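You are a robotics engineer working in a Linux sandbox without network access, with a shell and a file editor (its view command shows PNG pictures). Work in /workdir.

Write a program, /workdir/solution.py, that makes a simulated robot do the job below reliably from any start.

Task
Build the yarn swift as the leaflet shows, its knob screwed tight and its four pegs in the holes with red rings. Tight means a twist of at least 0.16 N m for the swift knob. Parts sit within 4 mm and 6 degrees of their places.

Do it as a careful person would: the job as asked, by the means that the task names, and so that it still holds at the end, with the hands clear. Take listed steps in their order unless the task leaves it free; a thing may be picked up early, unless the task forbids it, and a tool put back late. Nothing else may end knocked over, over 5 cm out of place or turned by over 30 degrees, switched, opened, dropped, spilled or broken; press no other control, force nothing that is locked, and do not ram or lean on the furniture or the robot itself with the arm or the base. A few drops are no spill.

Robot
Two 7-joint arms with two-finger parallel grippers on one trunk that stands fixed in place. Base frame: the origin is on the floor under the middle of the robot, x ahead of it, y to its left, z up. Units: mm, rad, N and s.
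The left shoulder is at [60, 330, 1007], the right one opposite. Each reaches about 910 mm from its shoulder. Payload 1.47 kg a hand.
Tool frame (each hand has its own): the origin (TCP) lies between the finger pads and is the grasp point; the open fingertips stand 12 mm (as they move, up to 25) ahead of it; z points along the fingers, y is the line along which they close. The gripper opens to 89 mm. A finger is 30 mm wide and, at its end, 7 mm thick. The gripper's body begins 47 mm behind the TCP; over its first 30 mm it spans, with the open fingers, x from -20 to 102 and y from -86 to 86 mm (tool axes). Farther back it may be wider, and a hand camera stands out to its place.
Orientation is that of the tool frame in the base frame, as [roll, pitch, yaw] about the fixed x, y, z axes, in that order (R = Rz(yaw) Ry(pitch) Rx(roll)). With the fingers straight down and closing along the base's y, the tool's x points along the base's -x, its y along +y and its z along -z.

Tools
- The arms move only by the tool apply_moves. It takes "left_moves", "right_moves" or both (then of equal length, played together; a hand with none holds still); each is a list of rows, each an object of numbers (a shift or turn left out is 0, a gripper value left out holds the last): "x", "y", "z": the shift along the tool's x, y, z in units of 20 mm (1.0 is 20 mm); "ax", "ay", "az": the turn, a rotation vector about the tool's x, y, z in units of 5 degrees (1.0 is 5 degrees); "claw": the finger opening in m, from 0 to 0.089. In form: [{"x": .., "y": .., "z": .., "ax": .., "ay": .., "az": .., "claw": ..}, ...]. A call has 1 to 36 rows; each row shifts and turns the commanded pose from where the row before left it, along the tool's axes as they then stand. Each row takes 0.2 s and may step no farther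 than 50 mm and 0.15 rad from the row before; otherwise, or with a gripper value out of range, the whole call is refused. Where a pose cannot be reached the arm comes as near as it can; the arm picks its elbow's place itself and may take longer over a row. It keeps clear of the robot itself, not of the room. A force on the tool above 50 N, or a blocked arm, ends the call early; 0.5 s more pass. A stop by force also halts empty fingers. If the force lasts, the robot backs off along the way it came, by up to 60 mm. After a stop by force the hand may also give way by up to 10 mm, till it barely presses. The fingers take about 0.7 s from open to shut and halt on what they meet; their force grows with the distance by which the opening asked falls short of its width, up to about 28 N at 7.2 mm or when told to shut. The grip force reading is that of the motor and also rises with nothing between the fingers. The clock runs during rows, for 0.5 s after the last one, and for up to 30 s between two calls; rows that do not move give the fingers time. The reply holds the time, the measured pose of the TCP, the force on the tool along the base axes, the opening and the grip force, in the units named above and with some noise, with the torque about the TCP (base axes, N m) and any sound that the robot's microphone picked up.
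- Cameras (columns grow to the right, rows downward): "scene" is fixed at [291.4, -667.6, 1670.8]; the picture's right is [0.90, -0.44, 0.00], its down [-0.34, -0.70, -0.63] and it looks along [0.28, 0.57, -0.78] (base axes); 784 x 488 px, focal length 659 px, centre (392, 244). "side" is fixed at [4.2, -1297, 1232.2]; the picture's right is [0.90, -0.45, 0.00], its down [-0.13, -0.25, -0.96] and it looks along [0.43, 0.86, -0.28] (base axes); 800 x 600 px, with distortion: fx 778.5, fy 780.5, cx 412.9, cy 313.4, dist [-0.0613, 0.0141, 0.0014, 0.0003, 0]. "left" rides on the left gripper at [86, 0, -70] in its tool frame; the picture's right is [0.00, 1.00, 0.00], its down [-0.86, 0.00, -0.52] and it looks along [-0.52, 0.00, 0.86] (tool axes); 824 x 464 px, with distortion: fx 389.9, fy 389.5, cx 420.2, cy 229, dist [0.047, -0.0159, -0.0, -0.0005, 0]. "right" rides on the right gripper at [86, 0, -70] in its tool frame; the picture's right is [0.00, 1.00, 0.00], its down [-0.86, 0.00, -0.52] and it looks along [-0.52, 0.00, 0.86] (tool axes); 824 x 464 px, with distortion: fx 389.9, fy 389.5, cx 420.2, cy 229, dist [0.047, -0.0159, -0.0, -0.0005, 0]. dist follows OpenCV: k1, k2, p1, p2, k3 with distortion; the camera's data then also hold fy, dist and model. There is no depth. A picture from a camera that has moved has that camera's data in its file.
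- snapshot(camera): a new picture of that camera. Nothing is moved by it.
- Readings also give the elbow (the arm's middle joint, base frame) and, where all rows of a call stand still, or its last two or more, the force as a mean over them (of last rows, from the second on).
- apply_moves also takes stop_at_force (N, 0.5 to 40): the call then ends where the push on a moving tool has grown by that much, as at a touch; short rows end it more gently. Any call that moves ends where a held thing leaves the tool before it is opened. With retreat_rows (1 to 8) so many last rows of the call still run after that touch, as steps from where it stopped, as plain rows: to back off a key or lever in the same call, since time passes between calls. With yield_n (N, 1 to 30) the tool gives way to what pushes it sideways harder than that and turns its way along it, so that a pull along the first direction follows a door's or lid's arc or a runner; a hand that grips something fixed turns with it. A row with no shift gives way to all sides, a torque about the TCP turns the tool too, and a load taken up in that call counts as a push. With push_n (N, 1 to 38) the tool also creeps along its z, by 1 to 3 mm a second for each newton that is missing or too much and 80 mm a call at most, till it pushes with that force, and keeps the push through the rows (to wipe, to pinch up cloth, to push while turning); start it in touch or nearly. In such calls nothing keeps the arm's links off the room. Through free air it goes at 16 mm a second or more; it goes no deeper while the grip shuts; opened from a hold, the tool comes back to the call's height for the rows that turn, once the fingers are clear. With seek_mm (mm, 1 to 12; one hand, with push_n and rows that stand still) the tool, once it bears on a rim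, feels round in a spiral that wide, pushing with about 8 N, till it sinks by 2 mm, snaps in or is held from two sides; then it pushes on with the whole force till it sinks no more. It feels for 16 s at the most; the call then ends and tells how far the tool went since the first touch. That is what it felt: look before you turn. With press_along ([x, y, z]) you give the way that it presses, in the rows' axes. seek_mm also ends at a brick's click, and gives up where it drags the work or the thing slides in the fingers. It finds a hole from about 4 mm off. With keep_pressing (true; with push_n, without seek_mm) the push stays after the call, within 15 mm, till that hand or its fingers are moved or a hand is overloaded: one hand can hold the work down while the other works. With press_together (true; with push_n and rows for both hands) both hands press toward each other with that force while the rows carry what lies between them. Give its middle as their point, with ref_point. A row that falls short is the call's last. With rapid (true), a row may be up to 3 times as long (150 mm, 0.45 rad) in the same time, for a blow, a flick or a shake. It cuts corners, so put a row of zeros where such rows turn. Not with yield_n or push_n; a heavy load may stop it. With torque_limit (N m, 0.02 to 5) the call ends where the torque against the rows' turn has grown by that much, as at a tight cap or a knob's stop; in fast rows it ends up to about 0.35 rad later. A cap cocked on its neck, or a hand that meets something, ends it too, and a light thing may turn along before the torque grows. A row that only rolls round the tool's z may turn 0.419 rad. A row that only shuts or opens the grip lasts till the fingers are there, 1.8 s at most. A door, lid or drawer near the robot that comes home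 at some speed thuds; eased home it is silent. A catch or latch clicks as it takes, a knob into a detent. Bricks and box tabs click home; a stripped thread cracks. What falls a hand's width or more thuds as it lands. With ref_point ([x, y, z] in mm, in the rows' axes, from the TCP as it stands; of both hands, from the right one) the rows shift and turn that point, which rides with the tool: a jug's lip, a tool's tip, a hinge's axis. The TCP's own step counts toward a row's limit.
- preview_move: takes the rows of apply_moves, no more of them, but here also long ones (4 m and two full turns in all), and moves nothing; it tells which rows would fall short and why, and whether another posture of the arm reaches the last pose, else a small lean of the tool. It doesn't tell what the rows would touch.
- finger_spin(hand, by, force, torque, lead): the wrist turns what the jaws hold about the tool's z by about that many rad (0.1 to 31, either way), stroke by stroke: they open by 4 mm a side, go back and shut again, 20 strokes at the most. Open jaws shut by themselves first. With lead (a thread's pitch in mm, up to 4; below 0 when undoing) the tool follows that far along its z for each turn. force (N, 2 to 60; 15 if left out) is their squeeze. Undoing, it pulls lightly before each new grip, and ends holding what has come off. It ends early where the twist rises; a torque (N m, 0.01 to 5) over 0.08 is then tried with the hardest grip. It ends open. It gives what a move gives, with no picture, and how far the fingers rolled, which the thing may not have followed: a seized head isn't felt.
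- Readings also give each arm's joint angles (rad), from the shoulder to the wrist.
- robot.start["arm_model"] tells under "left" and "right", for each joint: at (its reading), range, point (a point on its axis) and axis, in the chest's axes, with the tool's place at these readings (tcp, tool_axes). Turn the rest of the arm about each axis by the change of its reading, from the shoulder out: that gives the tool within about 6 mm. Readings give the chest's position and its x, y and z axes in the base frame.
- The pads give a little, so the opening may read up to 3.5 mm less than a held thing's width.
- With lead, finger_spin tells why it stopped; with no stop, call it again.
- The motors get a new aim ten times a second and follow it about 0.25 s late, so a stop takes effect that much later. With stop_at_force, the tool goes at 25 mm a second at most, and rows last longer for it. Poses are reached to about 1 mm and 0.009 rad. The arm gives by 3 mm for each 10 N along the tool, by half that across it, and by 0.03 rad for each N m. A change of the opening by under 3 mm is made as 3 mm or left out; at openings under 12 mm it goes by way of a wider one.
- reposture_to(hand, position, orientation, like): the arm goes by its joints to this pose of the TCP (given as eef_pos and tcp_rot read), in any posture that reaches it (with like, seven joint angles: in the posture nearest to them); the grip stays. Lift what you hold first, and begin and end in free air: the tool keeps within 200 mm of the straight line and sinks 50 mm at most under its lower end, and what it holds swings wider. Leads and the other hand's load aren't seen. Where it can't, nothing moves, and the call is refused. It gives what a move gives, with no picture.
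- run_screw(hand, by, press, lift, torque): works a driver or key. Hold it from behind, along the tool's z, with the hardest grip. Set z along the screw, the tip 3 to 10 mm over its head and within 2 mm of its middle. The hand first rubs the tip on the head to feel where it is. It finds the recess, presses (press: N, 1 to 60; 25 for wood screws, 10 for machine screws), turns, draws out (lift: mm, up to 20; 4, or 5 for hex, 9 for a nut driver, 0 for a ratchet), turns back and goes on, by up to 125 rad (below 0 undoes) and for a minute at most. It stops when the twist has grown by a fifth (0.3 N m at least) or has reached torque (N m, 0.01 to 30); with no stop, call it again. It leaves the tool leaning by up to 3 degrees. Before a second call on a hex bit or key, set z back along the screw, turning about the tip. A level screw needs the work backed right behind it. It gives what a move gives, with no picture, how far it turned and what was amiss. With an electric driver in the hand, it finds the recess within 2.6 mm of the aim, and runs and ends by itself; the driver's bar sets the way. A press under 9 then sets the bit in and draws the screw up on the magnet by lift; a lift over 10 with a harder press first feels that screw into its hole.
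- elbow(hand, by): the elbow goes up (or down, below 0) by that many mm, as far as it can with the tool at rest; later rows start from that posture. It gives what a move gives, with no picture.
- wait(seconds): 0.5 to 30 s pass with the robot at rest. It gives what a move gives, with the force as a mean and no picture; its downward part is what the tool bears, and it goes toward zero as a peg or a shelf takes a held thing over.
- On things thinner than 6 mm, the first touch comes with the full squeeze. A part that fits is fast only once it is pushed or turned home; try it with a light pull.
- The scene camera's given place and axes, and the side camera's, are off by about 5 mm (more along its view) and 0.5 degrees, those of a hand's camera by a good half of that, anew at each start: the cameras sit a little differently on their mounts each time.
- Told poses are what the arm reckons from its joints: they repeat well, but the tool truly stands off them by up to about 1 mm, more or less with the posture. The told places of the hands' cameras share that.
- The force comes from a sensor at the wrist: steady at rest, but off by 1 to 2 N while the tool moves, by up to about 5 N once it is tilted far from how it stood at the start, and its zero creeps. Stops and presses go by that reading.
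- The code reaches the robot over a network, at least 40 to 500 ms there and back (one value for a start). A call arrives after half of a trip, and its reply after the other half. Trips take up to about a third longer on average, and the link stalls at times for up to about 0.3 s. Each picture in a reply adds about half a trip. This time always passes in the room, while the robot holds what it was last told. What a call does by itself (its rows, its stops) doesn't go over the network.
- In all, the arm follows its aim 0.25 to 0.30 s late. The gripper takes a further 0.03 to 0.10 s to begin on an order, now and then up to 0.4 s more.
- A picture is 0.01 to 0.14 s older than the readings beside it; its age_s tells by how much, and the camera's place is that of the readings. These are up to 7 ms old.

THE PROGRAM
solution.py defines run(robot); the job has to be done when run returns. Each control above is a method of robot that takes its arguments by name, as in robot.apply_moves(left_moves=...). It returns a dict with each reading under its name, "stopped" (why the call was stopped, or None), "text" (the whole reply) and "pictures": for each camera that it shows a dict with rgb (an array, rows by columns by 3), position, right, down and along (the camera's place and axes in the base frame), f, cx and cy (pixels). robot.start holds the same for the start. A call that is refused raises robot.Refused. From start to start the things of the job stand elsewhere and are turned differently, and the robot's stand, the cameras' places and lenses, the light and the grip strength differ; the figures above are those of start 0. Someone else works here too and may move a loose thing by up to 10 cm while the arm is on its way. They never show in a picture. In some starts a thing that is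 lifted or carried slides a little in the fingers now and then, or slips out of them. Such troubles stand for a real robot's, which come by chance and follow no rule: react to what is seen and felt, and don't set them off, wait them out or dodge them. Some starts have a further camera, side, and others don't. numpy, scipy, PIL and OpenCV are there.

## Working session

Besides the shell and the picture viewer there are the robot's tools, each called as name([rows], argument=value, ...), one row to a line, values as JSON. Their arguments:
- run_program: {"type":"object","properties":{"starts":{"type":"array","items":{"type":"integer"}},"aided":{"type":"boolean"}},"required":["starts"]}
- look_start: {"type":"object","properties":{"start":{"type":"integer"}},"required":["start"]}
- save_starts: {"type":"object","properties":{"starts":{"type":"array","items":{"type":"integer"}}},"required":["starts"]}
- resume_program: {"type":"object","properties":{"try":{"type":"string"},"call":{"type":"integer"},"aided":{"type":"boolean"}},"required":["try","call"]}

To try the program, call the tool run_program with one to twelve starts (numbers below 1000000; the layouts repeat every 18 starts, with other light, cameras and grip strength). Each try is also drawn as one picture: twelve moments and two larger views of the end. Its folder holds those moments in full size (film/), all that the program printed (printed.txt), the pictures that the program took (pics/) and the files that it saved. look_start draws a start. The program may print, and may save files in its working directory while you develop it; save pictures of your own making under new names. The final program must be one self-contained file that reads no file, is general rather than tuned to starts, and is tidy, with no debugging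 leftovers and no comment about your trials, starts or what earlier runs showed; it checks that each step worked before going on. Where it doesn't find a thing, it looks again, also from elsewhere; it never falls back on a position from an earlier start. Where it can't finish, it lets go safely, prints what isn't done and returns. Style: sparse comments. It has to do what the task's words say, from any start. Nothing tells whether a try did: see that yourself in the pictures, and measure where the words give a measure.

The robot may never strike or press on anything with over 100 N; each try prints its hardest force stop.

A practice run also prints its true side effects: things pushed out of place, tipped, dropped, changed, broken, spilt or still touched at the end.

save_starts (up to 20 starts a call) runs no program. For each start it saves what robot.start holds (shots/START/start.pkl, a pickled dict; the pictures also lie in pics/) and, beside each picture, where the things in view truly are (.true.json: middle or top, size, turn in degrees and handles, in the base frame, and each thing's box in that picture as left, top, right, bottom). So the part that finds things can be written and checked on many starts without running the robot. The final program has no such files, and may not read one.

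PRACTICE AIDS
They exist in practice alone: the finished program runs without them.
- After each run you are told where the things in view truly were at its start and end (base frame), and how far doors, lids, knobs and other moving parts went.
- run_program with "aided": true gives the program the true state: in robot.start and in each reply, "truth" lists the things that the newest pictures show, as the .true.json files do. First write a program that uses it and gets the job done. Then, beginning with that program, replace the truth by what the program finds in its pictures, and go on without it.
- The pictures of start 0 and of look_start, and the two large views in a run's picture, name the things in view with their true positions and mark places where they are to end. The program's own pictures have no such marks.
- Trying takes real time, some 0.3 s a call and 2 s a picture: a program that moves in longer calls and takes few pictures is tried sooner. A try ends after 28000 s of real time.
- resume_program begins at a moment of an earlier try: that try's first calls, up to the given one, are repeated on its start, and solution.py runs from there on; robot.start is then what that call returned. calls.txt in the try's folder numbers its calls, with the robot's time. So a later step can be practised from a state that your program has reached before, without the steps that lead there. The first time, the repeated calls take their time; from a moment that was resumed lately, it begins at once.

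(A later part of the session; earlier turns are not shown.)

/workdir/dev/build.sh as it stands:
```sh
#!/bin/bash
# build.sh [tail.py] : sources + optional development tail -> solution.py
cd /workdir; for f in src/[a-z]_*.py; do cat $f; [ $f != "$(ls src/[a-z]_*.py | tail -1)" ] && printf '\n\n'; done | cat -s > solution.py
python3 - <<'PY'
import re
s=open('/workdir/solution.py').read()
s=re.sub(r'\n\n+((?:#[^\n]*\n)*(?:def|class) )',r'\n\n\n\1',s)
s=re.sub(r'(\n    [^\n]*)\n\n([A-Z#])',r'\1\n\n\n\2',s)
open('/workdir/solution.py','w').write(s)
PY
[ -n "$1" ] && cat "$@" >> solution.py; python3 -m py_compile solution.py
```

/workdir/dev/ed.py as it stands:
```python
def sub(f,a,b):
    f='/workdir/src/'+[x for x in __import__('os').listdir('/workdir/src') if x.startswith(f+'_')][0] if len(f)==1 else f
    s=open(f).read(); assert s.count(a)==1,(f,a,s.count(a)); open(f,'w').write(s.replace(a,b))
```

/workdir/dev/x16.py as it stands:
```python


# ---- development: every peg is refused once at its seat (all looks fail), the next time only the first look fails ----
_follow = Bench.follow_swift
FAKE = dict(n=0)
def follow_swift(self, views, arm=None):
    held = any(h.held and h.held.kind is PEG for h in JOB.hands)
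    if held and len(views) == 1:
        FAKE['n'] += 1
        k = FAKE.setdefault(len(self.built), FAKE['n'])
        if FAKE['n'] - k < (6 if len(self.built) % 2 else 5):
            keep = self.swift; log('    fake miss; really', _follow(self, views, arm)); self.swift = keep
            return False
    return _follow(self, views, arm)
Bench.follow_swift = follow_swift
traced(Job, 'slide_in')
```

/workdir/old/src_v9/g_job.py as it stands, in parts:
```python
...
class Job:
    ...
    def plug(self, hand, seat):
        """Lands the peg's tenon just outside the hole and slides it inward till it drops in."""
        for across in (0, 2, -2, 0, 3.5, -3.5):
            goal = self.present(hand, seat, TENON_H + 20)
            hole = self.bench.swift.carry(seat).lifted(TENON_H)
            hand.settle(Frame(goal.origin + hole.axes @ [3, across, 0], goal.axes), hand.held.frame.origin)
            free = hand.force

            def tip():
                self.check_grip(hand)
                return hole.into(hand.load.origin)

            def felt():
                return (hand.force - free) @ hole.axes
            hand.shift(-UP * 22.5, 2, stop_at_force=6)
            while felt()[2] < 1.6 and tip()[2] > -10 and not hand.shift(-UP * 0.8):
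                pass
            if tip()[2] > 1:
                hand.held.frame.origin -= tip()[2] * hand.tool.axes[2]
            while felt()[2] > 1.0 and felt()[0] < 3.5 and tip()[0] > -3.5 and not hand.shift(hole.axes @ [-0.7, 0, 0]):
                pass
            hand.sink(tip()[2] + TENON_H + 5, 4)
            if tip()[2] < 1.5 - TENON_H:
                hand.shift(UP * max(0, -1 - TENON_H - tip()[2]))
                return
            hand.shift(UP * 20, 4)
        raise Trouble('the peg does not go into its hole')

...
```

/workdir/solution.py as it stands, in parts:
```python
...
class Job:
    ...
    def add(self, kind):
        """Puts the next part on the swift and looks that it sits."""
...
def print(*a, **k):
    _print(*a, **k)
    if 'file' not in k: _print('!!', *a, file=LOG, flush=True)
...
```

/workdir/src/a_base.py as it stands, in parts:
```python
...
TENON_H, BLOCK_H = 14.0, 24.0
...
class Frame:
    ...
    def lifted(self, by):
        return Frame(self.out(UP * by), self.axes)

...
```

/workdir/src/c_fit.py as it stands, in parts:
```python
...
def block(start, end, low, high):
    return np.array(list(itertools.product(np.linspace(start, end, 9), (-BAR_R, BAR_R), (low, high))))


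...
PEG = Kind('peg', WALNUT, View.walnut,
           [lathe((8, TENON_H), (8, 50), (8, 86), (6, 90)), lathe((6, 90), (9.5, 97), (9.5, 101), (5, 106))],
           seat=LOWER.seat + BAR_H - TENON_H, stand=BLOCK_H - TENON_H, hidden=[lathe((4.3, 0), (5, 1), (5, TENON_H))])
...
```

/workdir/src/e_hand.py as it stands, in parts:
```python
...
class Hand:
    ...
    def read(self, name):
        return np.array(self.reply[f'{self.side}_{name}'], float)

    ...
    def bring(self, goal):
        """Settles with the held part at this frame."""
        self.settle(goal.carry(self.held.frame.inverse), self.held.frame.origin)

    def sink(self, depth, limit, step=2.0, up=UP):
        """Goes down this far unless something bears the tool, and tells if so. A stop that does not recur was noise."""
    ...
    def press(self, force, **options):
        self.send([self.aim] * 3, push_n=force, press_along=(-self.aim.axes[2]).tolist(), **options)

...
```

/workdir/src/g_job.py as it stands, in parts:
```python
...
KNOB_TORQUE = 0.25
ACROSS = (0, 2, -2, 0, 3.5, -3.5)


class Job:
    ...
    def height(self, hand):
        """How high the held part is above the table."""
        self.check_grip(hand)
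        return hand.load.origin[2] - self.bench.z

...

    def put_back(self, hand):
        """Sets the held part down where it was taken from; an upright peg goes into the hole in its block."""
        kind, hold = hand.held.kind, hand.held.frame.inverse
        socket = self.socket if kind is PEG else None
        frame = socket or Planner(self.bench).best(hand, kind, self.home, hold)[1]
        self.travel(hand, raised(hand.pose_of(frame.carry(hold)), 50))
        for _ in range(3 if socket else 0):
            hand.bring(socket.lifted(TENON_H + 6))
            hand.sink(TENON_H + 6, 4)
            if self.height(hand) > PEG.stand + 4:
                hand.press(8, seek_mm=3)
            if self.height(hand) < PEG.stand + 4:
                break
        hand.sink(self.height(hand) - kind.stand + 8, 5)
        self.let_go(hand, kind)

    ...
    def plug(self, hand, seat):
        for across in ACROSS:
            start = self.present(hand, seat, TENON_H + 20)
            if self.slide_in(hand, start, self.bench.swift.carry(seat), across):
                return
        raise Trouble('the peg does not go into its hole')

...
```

```bash
cd /workdir; python3 - <<'EOF'
exec(open('dev/ed.py').read())
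sub('g', '''    def put_back(self, hand):
        """Sets the held part down where it was taken from; an upright peg goes into the hole in its block."""
''', '''    def replug(self, hand):
        """Feels for the hole in the block that the held peg was taken from."""
        for _ in range(3):
            hand.bring(self.socket.lifted(TENON_H + 6))
            hand.sink(TENON_H + 6, 4)
            if self.height(hand) > PEG.stand + 4:
                hand.press(8, seek_mm=3)
            if self.height(hand) < PEG.stand + 4:
                return

    def put_back(self, hand):
        """Sets the held part down where it was taken from."""
''')
sub('g', '''        for _ in range(3 if socket else 0):
            hand.bring(socket.lifted(TENON_H + 6))
            hand.sink(TENON_H + 6, 4)
            if self.height(hand) > PEG.stand + 4:
                hand.press(8, seek_mm=3)
            if self.height(hand) < PEG.stand + 4:
                break
''', '''        if socket:
            self.replug(hand)
''')
sub('g', '''ACROSS = (0, 2, -2, 0, 3.5, -3.5)
''', '')
sub('g', 'for across in ACROSS:', 'for across in (0, 2, -2, 0, 3.5, -3.5):')
EOF
grep -n 'stand' src/*.py | head -30; cat src/c_fit.py | sed -n 1,191p
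```

```text
src/a_base.py:64:    """How far the fingertips stand ahead of the TCP."""
src/c_fit.py:1:# Mixes of warmth, greenness and lightness in which a material stands out from what lies round it.
src/c_fit.py:49:    def __init__(self, name, colour, material, shown, marks=(), undermarks=(), seat=0.0, stand=0.0, hidden=()):
src/c_fit.py:50:        self.name, self.colour, self.material, self.seat, self.stand = name, colour, material, seat, stand
src/c_fit.py:121:           seat=LOWER.seat + BAR_H - TENON_H, stand=BLOCK_H - TENON_H, hidden=[lathe((4.3, 0), (5, 1), (5, TENON_H))])
src/c_fit.py:188:def stands_at(view, kind, frame):
src/e_hand.py:58:        """The aim as a pose, its heading counted the way the wrist stands now."""
src/f_bench.py:6:    """The tool's frames on a part: high up on a standing peg, else with the fingertips just above its underside."""
src/f_bench.py:21:    """What stands where on the table. Built parts are given in the swift's frame; tried lists the present step's grasps."""
src/f_bench.py:108:                level, met, _ = fit(views, kind.shape, Frame.level(at(part.middle, self.z + kind.stand), frame.yaw), kind.slack, 4)
src/f_bench.py:112:        """Guesses at parts of this kind that stand the right way up."""
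src/f_bench.py:117:            return [Part(PEG, Frame(at(p, self.z + PEG.stand))) for p in rods[:8]]
src/g_job.py:48:        """A look at a part that is to be taken, without the others that stand before it."""
src/g_job.py:181:        if frame.into(hand.tool.origin)[2] > hold.origin[2] + 4 or not stands_at(self.look_at(hand, part, hold), kind, frame):
src/g_job.py:214:            if self.height(hand) > PEG.stand + 4:
src/g_job.py:216:            if self.height(hand) < PEG.stand + 4:
src/g_job.py:227:        hand.sink(self.height(hand) - kind.stand + 8, 5)
# Mixes of warmth, greenness and lightness in which a material stands out from what lies round it.
WALNUT, BEECH, WHITE, BLACK, SHADE = (0.7, -3, -0.3), (1, -1, 0.4), (-1, -3, 1), (-1, -3, -1), (0, 0, -1)
PAINT = {GREEN: (-0.6, 2, 0), RED: (0, -2, 0), BLUE: (-0.7, 0, 0)}
# How freely a fit may shift (mm) and turn (degrees) a part, along and about its own axes.
FIXED = 1e-3
STANDING = (20, 20, FIXED, FIXED, FIXED, FIXED)
LYING = (20, 20, 0.1, FIXED, FIXED, 10)
NUDGED = (2, 2, 2, FIXED, FIXED, FIXED)
SEATED = (0.5, 0.5, 0.5, 0.3, 0.3, 1)
FREE = (20, 20, 20, 15, 10, 10)


def lathe(*profile):
    """Points on a round body, from its radii and heights."""
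    return np.vstack([radius * way(np.arange(0, 360, 10.0)) + UP * z for radius, z in profile])


def block(start, end, low, high):
    return np.array(list(itertools.product(np.linspace(start, end, 9), (-BAR_R, BAR_R), (low, high))))


# An outline is a colour, points, and at each point the outward and the tangent direction.
def rim(colour, radius, z, x=0.0, count=24):
    spokes = way(np.arange(count) * 360 / count)
    return colour, [x, 0, z] + radius * spokes, spokes, np.cross(UP, spokes)


def silhouette(colour, bodies, eye, count):
    """The outline of these convex bodies together, as seen from the eye."""
    edges, cones = [], []
    for body in bodies:
        hull = ConvexHull(np.vstack([eye, body]))
        touching = (hull.simplices == 0).any(1)
        edges.append(hull.points[np.sort(hull.simplices[touching])[:, 1:]])
        cones.append(hull.equations[touching])
    start, end = np.vstack(edges).transpose(1, 0, 2)
    spans = np.linalg.norm(np.cross(unit(start - eye), unit(end - eye)), axis=1)
    stations = np.linspace(0, spans.sum(), 2 * count + 1)[1::2]
    share, k = np.modf(np.interp(stations, np.r_[0, np.cumsum(spans)], np.arange(len(spans) + 1)))
    k = k.astype(int)
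    points, outward = start[k] + share[:, None] * (end - start)[k], np.vstack(cones)[k, :3]
    free = np.all([((points + outward) @ cone[:, :3].T + cone[:, 3]).max(1) > 0.5 for cone in cones], 0)
    return colour, points[free], outward[free], unit(end - start)[k[free]]


class Kind:
    """A sort of part: its convex bodies, the circles on its upper and under side, and its height on the swift and while loose."""

    def __init__(self, name, colour, material, shown, marks=(), undermarks=(), seat=0.0, stand=0.0, hidden=()):
        self.name, self.colour, self.material, self.seat, self.stand = name, colour, material, seat, stand
        self.shown, self.marks, self.undermarks, self.bodies = shown, marks, undermarks, [*hidden, *shown]
        self.points = np.vstack(self.bodies)
        self.length, self.width, self.height = np.ptp(self.points, axis=0)
        self.long = self.length > 2 * self.width
        self.upright, self.lay, self.turns = self, Frame(np.zeros(3)), np.arange(0.0, 360, 180 if self.long else 10)
        self.doubt = 0.0

    @property
    def slack(self):
        return STANDING if len(self.turns) > 2 else LYING

    def shape(self, eye):
        def rise(mark):
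            return unit(eye - mark[1].mean(0))[2]
        if np.all((eye > self.points.min(0) - 1) & (eye < self.points.max(0) + 1)):
            return []
        marks = [mark for mark in self.marks if rise(mark) > 0.3] + [mark for mark in self.undermarks if rise(mark) < -0.3]
        return [silhouette(self.colour, self.shown, eye, 20 + 60 * len(self.shown)), *marks]


class Fallen(Kind):
    """A part that is turned over. Lay is the upright part's frame in this one's; it looks the same again after each period."""

    def __init__(self, kind, roll, pitch, period=360):
        axes = Rotation.from_euler('xy', [roll, pitch], degrees=True).as_matrix()
        points = kind.points @ axes.T
        lay = Frame(-at((points.min(0) + points.max(0)) / 2, points[:, 2].min()), axes)
        super().__init__(kind.name, kind.colour, kind.material, [lay.out(body) for body in kind.bodies])
        self.upright, self.lay, self.turns = kind, lay, np.arange(0.0, 360, period)
        # A small round part looks much the same in every lay, so a fallen one has to match better than an upright one.
        self.doubt = 0.0 if self.long else 0.08

    def shape(self, eye):
        return [(colour, self.lay.out(points), outward @ self.lay.axes.T, tangent @ self.lay.axes.T)
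                for colour, points, outward, tangent in self.upright.shape(self.lay.into(eye))]


class Part:
    def __init__(self, kind, frame):
        self.kind, self.frame = kind, frame

    @property
    def middle(self):
        return self.frame.out(UP * self.kind.height / 2)

    def bodies(self, grow=0.0):
        return [self.frame.out(body + grow * np.sign(np.round(body - body.mean(0), 3))) for body in self.kind.bodies]

    def on(self, frame):
        return Part(self.kind, frame.carry(self.frame))

    def contains(self, point):
        half = np.array([self.kind.length, self.kind.width, self.kind.height]) / 2
        return np.all(np.abs((point - self.middle) @ self.frame.axes) < half - 2)


def bar(name, low, high):
    bodies = [block(-BAR_HALF, -NOTCH_R, 0, BAR_H), block(-NOTCH_R, NOTCH_R, low, high), block(NOTCH_R, BAR_HALF, 0, BAR_H)]
    paint = [rim(PAINT[r], MARK_R, BAR_H, side * r) for r in PAINT for side in (-1, 1)]
    return Kind(name, BEECH, View.beech, bodies, [rim(SHADE, HOLE_R, high), *paint], [rim(SHADE, HOLE_R, low)], BASE_H + RING_H)


BASE = Kind('base', WALNUT, None,
            [lathe((71.3, 3), (BASE_R, 16.5), (50, BASE_H)), lathe((5, BASE_H), (5, SHOULDER_H), (3, STUD_H))])
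RING = Kind('bearing ring', WHITE, View.white, [lathe((20.5, 0), (21, 0.5), (21, 15.5), (20.5, RING_H))],
            *([rim(SHADE, 5.3, z), rim(WHITE, 20.8, z, count=48)] for z in (RING_H, 0.0)), BASE_H)
LOWER, UPPER = bar('lower arm', 0, NOTCH_H), bar('upper arm', NOTCH_H, BAR_H)
KNOB = Kind('knob', BLACK, View.black, [lathe((9, 0), (15, 5), (15, 18))], [rim(SHADE, 3, 18.0)], [rim(SHADE, 3, 0.0)], SHOULDER_H)
PEG = Kind('peg', WALNUT, View.walnut,
           [lathe((8, TENON_H), (8, 50), (8, 86), (6, 90)), lathe((6, 90), (9.5, 97), (9.5, 101), (5, 106))],
           seat=LOWER.seat + BAR_H - TENON_H, stand=BLOCK_H - TENON_H, hidden=[lathe((4.3, 0), (5, 1), (5, TENON_H))])
STEPS = (RING, LOWER, UPPER, KNOB, PEG, PEG, PEG, PEG)
LAYS = {LOWER: [LOWER, Fallen(LOWER, 90, 0), Fallen(LOWER, 180, 0)],
        UPPER: [UPPER, Fallen(UPPER, 90, 0), Fallen(UPPER, 180, 0)],
        RING: [RING, Fallen(RING, 0, 60), Fallen(RING, 0, 90, 180)],
        KNOB: [KNOB, Fallen(KNOB, 0, 90), Fallen(KNOB, 0, 180, 10)],
        PEG: [Fallen(PEG, 0, 90)]}


def fit(views, shape, frame, slack, reach):
    """Moves a frame till the outlines lie on edges in the views. Also gives how many points are met and in view."""
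    stiffness = np.diag(1 / np.r_[slack[:3], np.radians(slack[3:])] ** 2)
    moved, met, visible = np.zeros(6), 0, 0
    for span in (reach, reach / 2, 1.0, 1.0):
        rows, visible = [], 0
        for view in views:
            for colour, points, outward, tangent in shape(frame.into(view.place)):
                world = frame.out(points)
                if len(points) and view.sample(world)[0].any():
                    rays, good, clear = view.edges(view.mix(*colour), world, outward @ frame.axes.T, span)
                    normals = unit(np.cross(rays, tangent @ frame.axes.T))
                    rows.append(np.c_[points, normals, normals @ view.place, 0.1 + 0.4 * view.grain(world)][good])
                    visible += np.sum(clear | good)
        rows = np.vstack(rows + [np.zeros((0, 8))])
        if len(rows) < 8:
            return frame, 0, visible
        points, normals, level, grain = rows[:, :3], rows[:, 3:6], rows[:, 6], rows[:, 7]
        for tolerance in np.geomspace(span + 0.1, 0.1, 6):
            miss = np.sum(frame.out(points) * normals, 1) - level
            weight = 1 / (grain ** 2 + (miss * grain / (grain + tolerance)) ** 2)
            slope = np.c_[normals @ frame.axes, np.cross(points, normals @ frame.axes)]
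            step = -np.linalg.solve(slope.T * weight @ slope + stiffness, slope.T * weight @ miss + stiffness @ moved)
            moved += step
            frame = frame.carry(Frame(step[:3], Rotation.from_rotvec(step[3:]).as_matrix()))
        met = np.sum(np.abs(miss) < 2 * grain)
    return frame, met, visible


def agreement(views, shape, frame):
    """For each view, how many points of the outlines lie on edges, and how many are in view."""
    return [fit([view], shape, frame, NUDGED, 2)[1:] for view in views]


def matches(views, guesses, slack=None, reach=8.0, least=0.5, overall=0.0):
    """The parts near these guesses, best first. One view must show the least share of the outlines, all the overall share."""
    found = []
    for guess in guesses:
        kind = guess.kind
        frame, met, visible = fit(views, kind.shape, guess.frame, slack or kind.slack, reach)
        if met >= (overall + kind.doubt) * (visible + kind.length / 4) and frame.axes[2] @ guess.frame.axes[2] > 0.9:
            if any(shown > least * (count + 15) for shown, count in agreement(views, kind.shape, frame)):
                found.append((met - (0.3 + kind.doubt) * visible, Part(kind, frame)))
    return [part for _, part in sorted(found, key=lambda match: -match[0])]


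def locate(views, kind, guesses, slack=None, reach=8.0, least=0.5):
    """The frame of the best match, if there is one."""
    return next((part.frame for part in matches(views, [Part(kind, guess) for guess in guesses], slack, reach, least)), None)


def peg_shows(views, peg):
    """Whether the views show walnut along most of this peg's length."""
    axis = peg.frame.carry(peg.kind.lay).out(np.outer(np.linspace(25, 100, 16), UP))
    wood, seen = sum(np.sum(view.sample(axis, view.walnut() * view.clear), 1) for view in views)
    return wood > 0.7 * (seen + 1)


def stands_at(view, kind, frame):
    """Whether the view agrees with the part being just here. A bar that is shifted along itself differs only in its marks."""
    shapes = (kind.shape, lambda eye: kind.shape(eye)[1:])
    return all(met > 0.35 * visible - 5 for shape in shapes for met, visible in agreement([view], shape, frame))
```

```bash
cd /workdir; cat src/d_search.py src/b_view.py
```

```text
def blobs(mask):
    """Middle and radius, in pixels, of each roundish patch."""
    found = []
    for outline in cv2.findContours(mask.astype(np.uint8), cv2.RETR_EXTERNAL, cv2.CHAIN_APPROX_NONE)[0]:
        hull = cv2.convexHull(outline)
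        if len(hull) > 5:
            middle, axes, _ = cv2.fitEllipse(hull)
            if min(axes) > max(7, 0.45 * max(axes)) and cv2.contourArea(hull) > 0.65 * axes[0] * axes[1]:
                found.append((np.array(middle), max(axes) / 2))
    return found


def bar_ends(view):
    """Where the green, red and blue ring of each bar end in view lie; their spacing tells how far off they are."""
    seen = view.clear > 0
    greens = blobs(seen & (view.mix(*PAINT[GREEN]) > 0.2))
    blues = blobs(seen & (view.warm < -0.2) & (view.green < -0.06) & (view.light > -0.7))
    ends = []
    for (red, size), (green, a), (blue, b) in itertools.product(blobs(seen & (view.green < -0.25)), greens, blues):
        gap, off = np.linalg.norm(blue - green), np.linalg.norm((green + blue) / 2 - red)
        if 2.5 < gap / size < 7 and off < 0.12 * gap and max(a, b, size) < 1.6 * min(a, b, size):
            rays = view.rays([green, red, blue])
            if rays[:, 2].max() < -0.4:
                slopes = rays / -rays[:, 2:]
                ends.append(view.place + slopes * (BLUE - GREEN) / apart(slopes[0], slopes[2]))
    return ends


def spot_bars(views, z):
    """The bars that lie level with their undersides at this height, the most often seen first."""
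    top, groups = z + BAR_H, []
    for view in views:
        for end in bar_ends(view):
            if abs(end[1, 2] - top) < 0.07 * (view.place[2] - top):
                green, red, blue = view.on_level(end - view.place, top)
                axis = unit(blue - green)
                same = [g for g in groups if apart(g[0][0] - RED * g[0][1], red - RED * axis) < 20 and abs(g[0][1] @ axis) > 0.97]
                if not same:
                    groups.append([])
                (same or groups)[-1].append((red, axis))
    bars = []
    for group in sorted(groups, key=len, reverse=True):
        reds, axes = map(np.array, zip(*group))
        ahead = axes @ axes[0] > 0
        red = np.median(reds[ahead], 0)
        axis = unit(np.median(axes, 0) if ahead.all() else red - np.median(reds[~ahead], 0))
        bars.append(Frame.level(at(red - RED * axis, z), bearing(axis)))
    return bars


def ring_rays(view, bar):
    """For each coloured ring that the view shows well, its place along the bar and the ray to it in the camera's axes."""
    guesses = {x: bar.out([x, 0, BAR_H]) for r in PAINT for x in (r, -r)}
    for end, side in itertools.product(bar_ends(view), (1, -1)):
        if apart(end[1], guesses[side * RED]) < 40:
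            guesses.update(zip((side * r for r in PAINT), end))
    for x, guess in guesses.items():
        frame, met, _ = fit([view], lambda eye: [rim(PAINT[abs(x)], MARK_R, 0.0, count=40)], Frame(guess), STANDING, 5)
        if met > 30:
            yield x, *view.axes @ unit(frame.origin - view.place)


def calibrate(views, z):
    """Sets the cameras' mounts so that all views agree on the bars near this height. Gives their height, if enough is seen."""
    cameras, bars = list(dict.fromkeys(view.camera for view in views)), spot_bars(views, z)[:2]
    rings = [(view, k, np.array(list(ring_rays(view, bar)))) for view in views for k, bar in enumerate(bars)]
    seen = [(view, k, rows[:, :1], rows[:, 1:]) for view, k, rows in rings if len(rows) > 1]
    if any(sum(view.camera is camera for view, *_ in seen) < 3 for camera in cameras):
        return None
    n = 6 * len(cameras)

    def misses(q):
        mounts, poses = q[:n].reshape(-1, 6), q[n + 1:].reshape(-1, 3)
        out = [(mounts / [6, 6, 6, 1, 1, 1]).ravel()]
        for view, k, along, rays in seen:
            view.set_mount(mounts[cameras.index(view.camera)])
            points = at(poses[k], q[n] + BAR_H) + along * way(poses[k, 2])
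            out.append(np.cross(points - view.place, rays @ view.axes).ravel())
        return np.concatenate(out)
    q = np.concatenate([*(c.mount for c in cameras), [z], *([*b.origin[:2], b.yaw] for b in bars)])
    for scale in (3.0, 0.6):
        q = least_squares(misses, q, loss='cauchy', f_scale=scale, max_nfev=25).x
    for camera, mount in zip(cameras, q[:n].reshape(-1, 6)):
        camera.mount = mount
    for view in views:
        view.set_mount(view.camera.mount)
    return q[n]


class Grid:
    """A square raster on the table."""

    def __init__(self, low, high, step):
        self.low, self.step = np.array(low[:2], float), step
        x, y = (np.arange(low[k], high[k], step, dtype=np.float32) for k in (0, 1))
        self.points = np.dstack([*np.meshgrid(x, y, indexing='ij'), np.zeros((len(x), len(y)), np.float32)])

    def cells(self, points):
        return np.clip(np.round((points[..., :2] - self.low) / self.step), 0, np.array(self.points.shape[:2]) - 1).astype(np.int32)

    def read(self, values, points):
        return values[tuple(np.moveaxis(self.cells(points), -1, 0))]

    def cover(self, body):
        mask = np.zeros(self.points.shape[:2], np.uint8)
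        return cv2.fillConvexPoly(mask, cv2.convexHull(self.cells(body)[:, ::-1].copy()), 1) > 0

    def widen(self, values, radius):
        size = 2 * round(radius / self.step) + 1
        return cv2.dilate(values.astype(np.float32), cv2.getStructuringElement(cv2.MORPH_ELLIPSE, (size, size)))

    def mean(self, values, radius, hollow=0.0):
        """Mean over a disc or an annulus round each cell."""
        n = int(radius / self.step)
        r = np.hypot(*np.mgrid[-n:n + 1, -n:n + 1]) * self.step
        kernel = ((r <= radius) & (r >= hollow)).astype(np.float32)
        return cv2.filter2D(values.astype(np.float32), -1, kernel / kernel.sum())

    def consensus(self, views, colours, heights):
        """For each colour, how much of it the views see above each cell at these heights; last, how many views see there."""
        total = 0
        for view in views:
            images = [colour(view) * view.clear for colour in colours]
            seen = np.mean([view.sample(self.points + UP * z, *images) for z in heights], 0)
            total = total + seen * ramp(-unit(self.points + UP * heights[0] - view.place)[..., 2], 0.45, 0.7)
        return [*(total[:-1] / np.maximum(total[-1], 0.3)), total[-1]]

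    def stretches(self, views, kind, z):
        """Middle, heading and pitch of the two stretches most like this long part in colour and size, by a random search."""
        layers = [self.consensus(views, (kind.material,), [z + height]) for height in np.arange(0, 120, 2 * self.step)]
        volume = ndimage.gaussian_filter(np.array([share * ramp(count, 0.5, 2) for share, count in layers]), (0.5, 1, 1))
        along, aside, beyond = np.linspace(-0.47, 0.47, 16) * kind.length, kind.width / 2 + 14, kind.length / 2 + 14
        probes = np.array([(x, y) for y in (0, -aside, aside) for x in along] + [(-beyond, 0), (beyond, 0)])
        weights = np.r_[np.full(16, 1 / 16), np.full(32, -0.7 / 32), -0.15, -0.15]
        random, found = np.random.default_rng(0), []
        while len(found) < 2 and volume.max() > 0:
            layer, i, j = random.choice(np.argwhere(volume > 0.7 * volume.max()), 12000).T
            middles = self.points[i, j] + np.outer(z + 2 * self.step * layer, UP)
            tries = np.c_[middles, random.uniform([0, -20], [180, 20], (len(middles), 2))]
            for spread in (16, 10, 6, 4, 2, 0):
                points = tries[:, None, :3] + probes @ facing(tries[:, 3], tries[:, 4]).transpose(0, 2, 1)[:, :2]
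                where = [(points[..., 2] - z) / (2 * self.step), *np.moveaxis(points[..., :2] - self.low, -1, 0) / self.step]
                best = np.argsort(-ndimage.map_coordinates(volume, where, order=1) @ weights)[:100]
                tries = np.repeat(tries[best], 30, 0) + random.normal(0, spread, (3000, 5)) * [1, 1, 0.5, *[100 / kind.length] * 2]
                tries[:, 4] = tries[:, 4].clip(-40, 40)
            found.append((tries[0, :3], *tries[0, 3:]))
            volume[:, self.widen(self.cover(points[best[0]]), 40) > 0] = 0
        return found

    def peaks(self, score, least, spacing):
        top = (score > least) & (score == ndimage.maximum_filter(score, int(2 * spacing / self.step)))
        found = []
        for point in self.points[top][np.argsort(-score[top])].astype(float):
            if all(apart(point, other) > spacing for other in found):
                found.append(point)
        return found

    def discs(self, views, colour, radius, z):
        share, bare, count = self.consensus(views, (colour, View.bare), [z])
        around = self.mean(share + 0.3 * (1 - bare) * (count > 0.3), radius + 16, radius + 8)
        return self.peaks(self.mean(share, radius - 2, 0.4 * radius) - around, 0.35, radius)

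    def rods(self, views, colour, heights):
        share, count = self.consensus(views, (colour,), heights)
        return self.peaks((self.mean(share, 5) - self.mean(share, 26, 18)) * (count > 1.2), 0.4, 22)


class Camera:
    """What is learnt about a hand's camera: how it sits on its mount, and how the table's colour looks to it."""

    def __init__(self):
        self.mount = np.zeros(6)
        self.table = None


class View:
    """A hand's picture as warmth, greenness and lightness, each relative to the table."""

    def __init__(self, picture, camera):
        self.camera = camera
        self.told = np.array(picture['position'], float), np.array([picture[k] for k in ('right', 'down', 'along')], float)
        self.lens = np.array([[picture['f'], 0, picture['cx']], [0, picture.get('fy', picture['f']), picture['cy']], [0, 0, 1.0]])
        self.dist = np.array(picture.get('dist', [0] * 5), float)
        self.set_mount(camera.mount)
        r, g, b = cv2.split(np.log(cv2.GaussianBlur(np.asarray(picture['rgb'], np.float32), (0, 0), 0.7) + 6))
        colour = np.dstack([r - b, g - (r + b) / 2, (r + g + b) / 3])
        self.clear, self.glare = np.ones(r.shape, np.float32), ramp(np.exp(r) - 6, 244, 252)
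        self.warm, self.green, self.light = cv2.split(colour - self.table_colour(colour))

    def set_mount(self, mount):
        place, axes = self.told
        self.place = place + mount[:3] @ axes
        self.axes = Rotation.from_rotvec(mount[3:], degrees=True).as_matrix() @ axes

    def table_colour(self, colour):
        """The table is the greenest large area; its colour is followed from picture to picture."""
        px = cv2.blur(colour, (7, 7))[::4, ::4].reshape(-1, 3)
        if self.camera.table is None:
            self.camera.table = np.median(px[px[:, 1] > np.percentile(px[:, 1], 70)], 0)
        for _ in range(3):
            off = px - self.camera.table
            green = px[(np.abs(off[:, 0]) < 0.15) & (off[:, 1] > -0.022) & (off[:, 1] < 0.045)]
            if len(green) > 1500:
                self.camera.table = np.median(green, 0)
        return self.camera.table

    def behind(self, bodies):
        """The same view with these convex bodies masked out."""
        view = copy.copy(self)
        view.clear = self.clear.copy()
        for body in bodies:
            ahead = body[(body - self.place) @ self.axes[2] > 15]
            if len(ahead):
                cv2.fillConvexPoly(view.clear, cv2.convexHull(self.project(ahead).round().astype(np.int32)), 0.0)
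        return view

    def unmasked(self):
        view = copy.copy(self)
        view.clear = np.ones_like(self.clear)
        return view

    def project(self, points):
        p = (points - self.place) @ self.axes.T
        x, y = (np.clip(p[..., k] / np.maximum(p[..., 2], 1e-3), -9, 9) for k in (0, 1))
        k1, k2, p1, p2, k3 = self.dist
        r2 = np.minimum(x * x + y * y, 2.0)
        k = 1 + r2 * (k1 + r2 * (k2 + r2 * k3))
        u = x * k + 2 * p1 * x * y + p2 * (r2 + 2 * x * x)
        v = y * k + 2 * p2 * x * y + p1 * (r2 + 2 * y * y)
        return np.stack([u, v], -1) * np.diag(self.lens)[:2] + self.lens[:2, 2]

    def rays(self, pixels):
        flat = cv2.undistortPoints(np.array(pixels, float).reshape(-1, 1, 2), self.lens, self.dist)[:, 0]
        return unit(np.c_[flat, np.ones(len(flat))] @ self.axes)

    def on_level(self, rays, z):
        return self.place + rays * (z - self.place[2]) / rays[..., 2:]

    def grain(self, points):
        """The size of a pixel at these points."""
        return np.linalg.norm(points - self.place, axis=-1) / self.lens[0, 0]

    def sample(self, points, *images):
        """Each image at these points, and last whether the point is in clear view."""
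        uv = self.project(points).astype(np.float32)
        grid = uv.reshape(-1, uv.shape[-2], 2)
        return [cv2.remap(image, grid, None, cv2.INTER_LINEAR).reshape(uv.shape[:-1]) for image in (*images, self.clear)]

    def edges(self, image, points, outward, reach):
        """Rays to where the image falls most steeply going outward near each point; which have such a fall; which are in view."""
        pixel = self.grain(points)[:, None]
        extent = reach / np.median(pixel) + 2
        steps = np.arange(-extent, extent + 0.1, 0.5)
        values, clear = self.sample(points[:, None] + (steps * pixel)[..., None] * outward[:, None], image)
        fall = -7 * ndimage.gaussian_filter1d(values, 1.5, axis=1, order=1, mode='nearest')
        fall[ndimage.minimum_filter1d(clear, 9, axis=1) < 0.99] = 0
        rows, k = np.arange(len(points)), 3 + np.argmax(fall[:, 3:-3], 1)
        before, peak, after = fall[rows, k - 1], fall[rows, k], fall[rows, k + 1]
        good = (peak > 0.2) & (peak >= before) & (peak >= after) & (before * after > 0)
        shift = steps[k] + (before - after) / np.minimum(before - 2 * peak + after, -1e-9) / 4
        return unit(points + np.where(good, shift, 0)[:, None] * pixel * outward - self.place), good, clear.min(1) > 0.99

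    def mix(self, warm, green, light):
        return warm * self.warm + green * self.green + light * self.light

    def walnut(self):
        return ramp(self.warm, 0.14, 0.28) * ramp(0.1 * self.warm - self.green, 0.11, 0.15)

    def beech(self):
        return np.maximum(ramp(self.warm, 0.3, 0.42), self.glare) * ramp(0.1 * self.warm - self.green, 0.15, 0.11)

    def grey(self):
        return ramp(np.abs(self.warm - 0.03), 0.25, 0.15) * ramp(-self.green, 0.04, 0.08) * ramp(-self.green, 0.22, 0.17)

    def white(self):
        return self.grey() * ramp(self.light, -0.05, 0.2)

    def black(self):
        return self.grey() * ramp(self.light, 0.1, -0.1)

    def thing(self):
        return np.max([self.walnut(), self.beech(), self.grey()], 0)

    def bare(self):
        return ramp(np.abs(self.warm), 0.25, 0.15) * ramp(np.abs(self.green - 0.01), 0.075, 0.045)
```

```bash
cd /workdir; dev/build.sh dev/trace.py dev/x16.py; tail -5 solution.py
```

```text
            keep = self.swift; log('    fake miss; really', _follow(self, views, arm)); self.swift = keep
            return False
    return _follow(self, views, arm)
Bench.follow_swift = follow_swift
traced(Job, 'slide_in')
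```

run_program(starts=[127,114], aided=true)

```text
start 127: the program ran to its end; ended at 1231 s after 646 calls; force stops 0; side effects: none; picture: runs/057_start127/film.png
truly, at the start (base frame, mm): swift base middle [543.0, -128.0, 758.0], turned -10.0 degrees; bearing ring middle [343.0, -21.0, 728.0], turned -171.0 degrees; lower swift arm middle [472.0, 112.0, 730.0], turned 2.0 degrees; upper swift arm middle [538.0, -397.0, 730.0], turned -180.0 degrees; swift peg middle [441.0, 13.0, 783.0], turned -74.0 degrees; swift peg middle [502.0, 31.0, 783.0], turned -74.0 degrees; swift peg middle [465.0, -289.0, 783.0], turned -86.0 degrees; swift peg middle [528.0, -285.0, 783.0], turned -86.0 degrees; swift knob middle [361.0, -319.0, 729.0], turned 53.0 degrees; peg block middle [471.0, 22.0, 732.0], turned -74.0 degrees; peg block middle [497.0, -287.0, 732.0], turned -86.0 degrees; braiding stand leg middle [580.0, -571.0, 821.0], turned -90.0 degrees; braiding stand leg middle [640.0, -571.0, 821.0], turned -90.0 degrees; braiding stand top middle [430.0, -605.0, 743.0], turned -90.0 degrees; rest block middle [430.0, -605.0, 727.0], turned -90.0 degrees; braiding stand leg middle [580.0, -639.0, 821.0], turned -90.0 degrees
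truly, at the end (base frame, mm): swift base middle [543.0, -128.0, 758.0], turned -11.0 degrees; bearing ring middle [543.0, -128.0, 758.0], turned -102.0 degrees; lower swift arm middle [543.0, -128.0, 776.0], turned -41.0 degrees; upper swift arm middle [543.0, -128.0, 776.0], turned -131.0 degrees; swift peg middle [619.0, -39.0, 825.0], turned -120.0 degrees; swift peg middle [454.0, -52.0, 825.0], turned -97.0 degrees; swift peg middle [632.0, -205.0, 825.0], turned 173.0 degrees; swift peg middle [467.0, -217.0, 825.0], turned -23.0 degrees; swift knob middle [543.0, -128.0, 796.0], turned 83.0 degrees; braiding stand leg middle [580.0, -571.0, 821.0], turned -90.0 degrees; braiding stand top middle [430.0, -605.0, 743.0], turned -90.0 degrees; braiding stand leg middle [580.0, -639.0, 821.0], turned -90.0 degrees; braiding stand leg middle [640.0, -571.0, 821.0], turned -90.0 degrees; rest block middle [430.0, -605.0, 727.0], turned -90.0 degrees; braiding stand leg middle [640.0, -639.0, 821.0], turned -90.0 degrees; peg block middle [498.0, -286.0, 732.0], turned -87.0 degrees
Setback: the upper arm is not between the fingers.
Setback: the swift is not where it was.
Setback: the swift is not where it was.
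Setback: the swift is not where it was.
Setback: the swift is not where it was.
The swift is built, its knob is tight and its four pegs are in the red-ringed holes.

start 114: the program ran to its end; ended at 1086 s after 582 calls; force stops 0; side effects: none; picture: runs/057_start114/film.png
truly, at the start (base frame, mm): swift base middle [472.0, -66.0, 758.0], turned -89.0 degrees; bearing ring middle [610.0, -35.0, 728.0], turned 104.0 degrees; lower swift arm middle [526.0, 219.0, 730.0], turned 179.0 degrees; upper swift arm middle [483.0, -318.0, 730.0], turned -20.0 degrees; swift peg middle [571.0, 130.0, 783.0], turned -126.0 degrees; swift peg middle [623.0, 93.0, 783.0], turned -126.0 degrees; swift peg middle [475.0, -187.0, 783.0], turned -95.0 degrees; swift peg middle [539.0, -192.0, 783.0], turned -95.0 degrees; swift knob middle [603.0, -106.0, 729.0], turned 20.0 degrees; peg block middle [507.0, -190.0, 732.0], turned -95.0 degrees; peg block middle [597.0, 112.0, 732.0], turned -126.0 degrees; braiding stand leg middle [580.0, -471.0, 821.0], turned -90.0 degrees; braiding stand leg middle [640.0, -471.0, 821.0], turned -90.0 degrees; braiding stand top middle [430.0, -505.0, 743.0], turned -90.0 degrees; rest block middle [430.0, -505.0, 727.0], turned -90.0 degrees; braiding stand leg middle [580.0, -539.0, 821.0], turned -90.0 degrees
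truly, at the end (base frame, mm): swift base middle [471.0, -66.0, 758.0], turned -92.0 degrees; bearing ring middle [471.0, -65.0, 758.0], turned 132.0 degrees; lower swift arm middle [471.0, -66.0, 776.0], turned 140.0 degrees; upper swift arm middle [471.0, -66.0, 776.0], turned 50.0 degrees; swift peg middle [395.0, -155.0, 825.0], turned 147.0 degrees; swift peg middle [547.0, 23.0, 825.0], turned -119.0 degrees; swift peg middle [382.0, 10.0, 825.0], turned -101.0 degrees; swift peg middle [560.0, -141.0, 825.0], turned -26.0 degrees; swift knob middle [471.0, -66.0, 796.0], turned 11.0 degrees; braiding stand leg middle [580.0, -471.0, 821.0], turned -90.0 degrees; braiding stand leg middle [580.0, -539.0, 821.0], turned -90.0 degrees; braiding stand top middle [430.0, -505.0, 743.0], turned -90.0 degrees; rest block middle [430.0, -505.0, 727.0], turned -90.0 degrees; braiding stand leg middle [640.0, -471.0, 821.0], turned -90.0 degrees; braiding stand leg middle [640.0, -539.0, 821.0], turned -90.0 degrees; leg block middle [610.0, -505.0, 733.0], turned -90.0 degrees
Setback: the swift is not where it was.
Setback: the swift is not where it was.
Setback: the swift is not where it was.
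Setback: the swift is not where it was.
The swift is built, its knob is tight and its four pegs are in the red-ringed holes.
```

```bash
cd /workdir; dev/build.sh; tail -12 solution.py; grep -n -i -e 'development' -e 'trace' -e 'truth' -e 'open(' solution.py; wc solution.py; awk 'length>131' solution.py; python3 -m pyflakes solution.py 2>&1 | head; md5sum solution.py; rm -rf old/src_v10; cp -r src old/src_v10; cp solution.py old/solution_v10.py
python3 - <<'EOF'
import ast,re
s=open('/workdir/solution.py').read()
t=ast.parse(s)
names=set()
for n in ast.walk(t):
    if isinstance(n,(ast.FunctionDef,ast.ClassDef)): names.add(n.name)
for n in t.body:
    if isinstance(n,ast.Assign):
        for x in ast.walk(n.targets[0]):
            if isinstance(x,ast.Name): names.add(x.id)
print([n for n in names if len(re.findall(r'\b'+n+r'\b',s))<2])
EOF
```

```text
                print(f'Setback: {trouble}.')
        missing = collections.Counter(kind.name for kind in STEPS[len(self.bench.built) - 1:])
        left = [f'putting on {count} x {name}' for name, count in missing.items()] + ['tightening the knob'] * (not self.tight)
        print(f"Not done: {', '.join(left) or 'the last check'}.")


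def run(robot):
    job = Job(robot)
    if job.build():
        print('The swift is built, its knob is tight and its four pegs are in the red-ringed holes.')
    else:
        job.give_up()
 1437  8616 71969 solution.py
python3.13: No module named pyflakes
7144a48bb87e8c811d5f86a43d825000  solution.py
['run']
```

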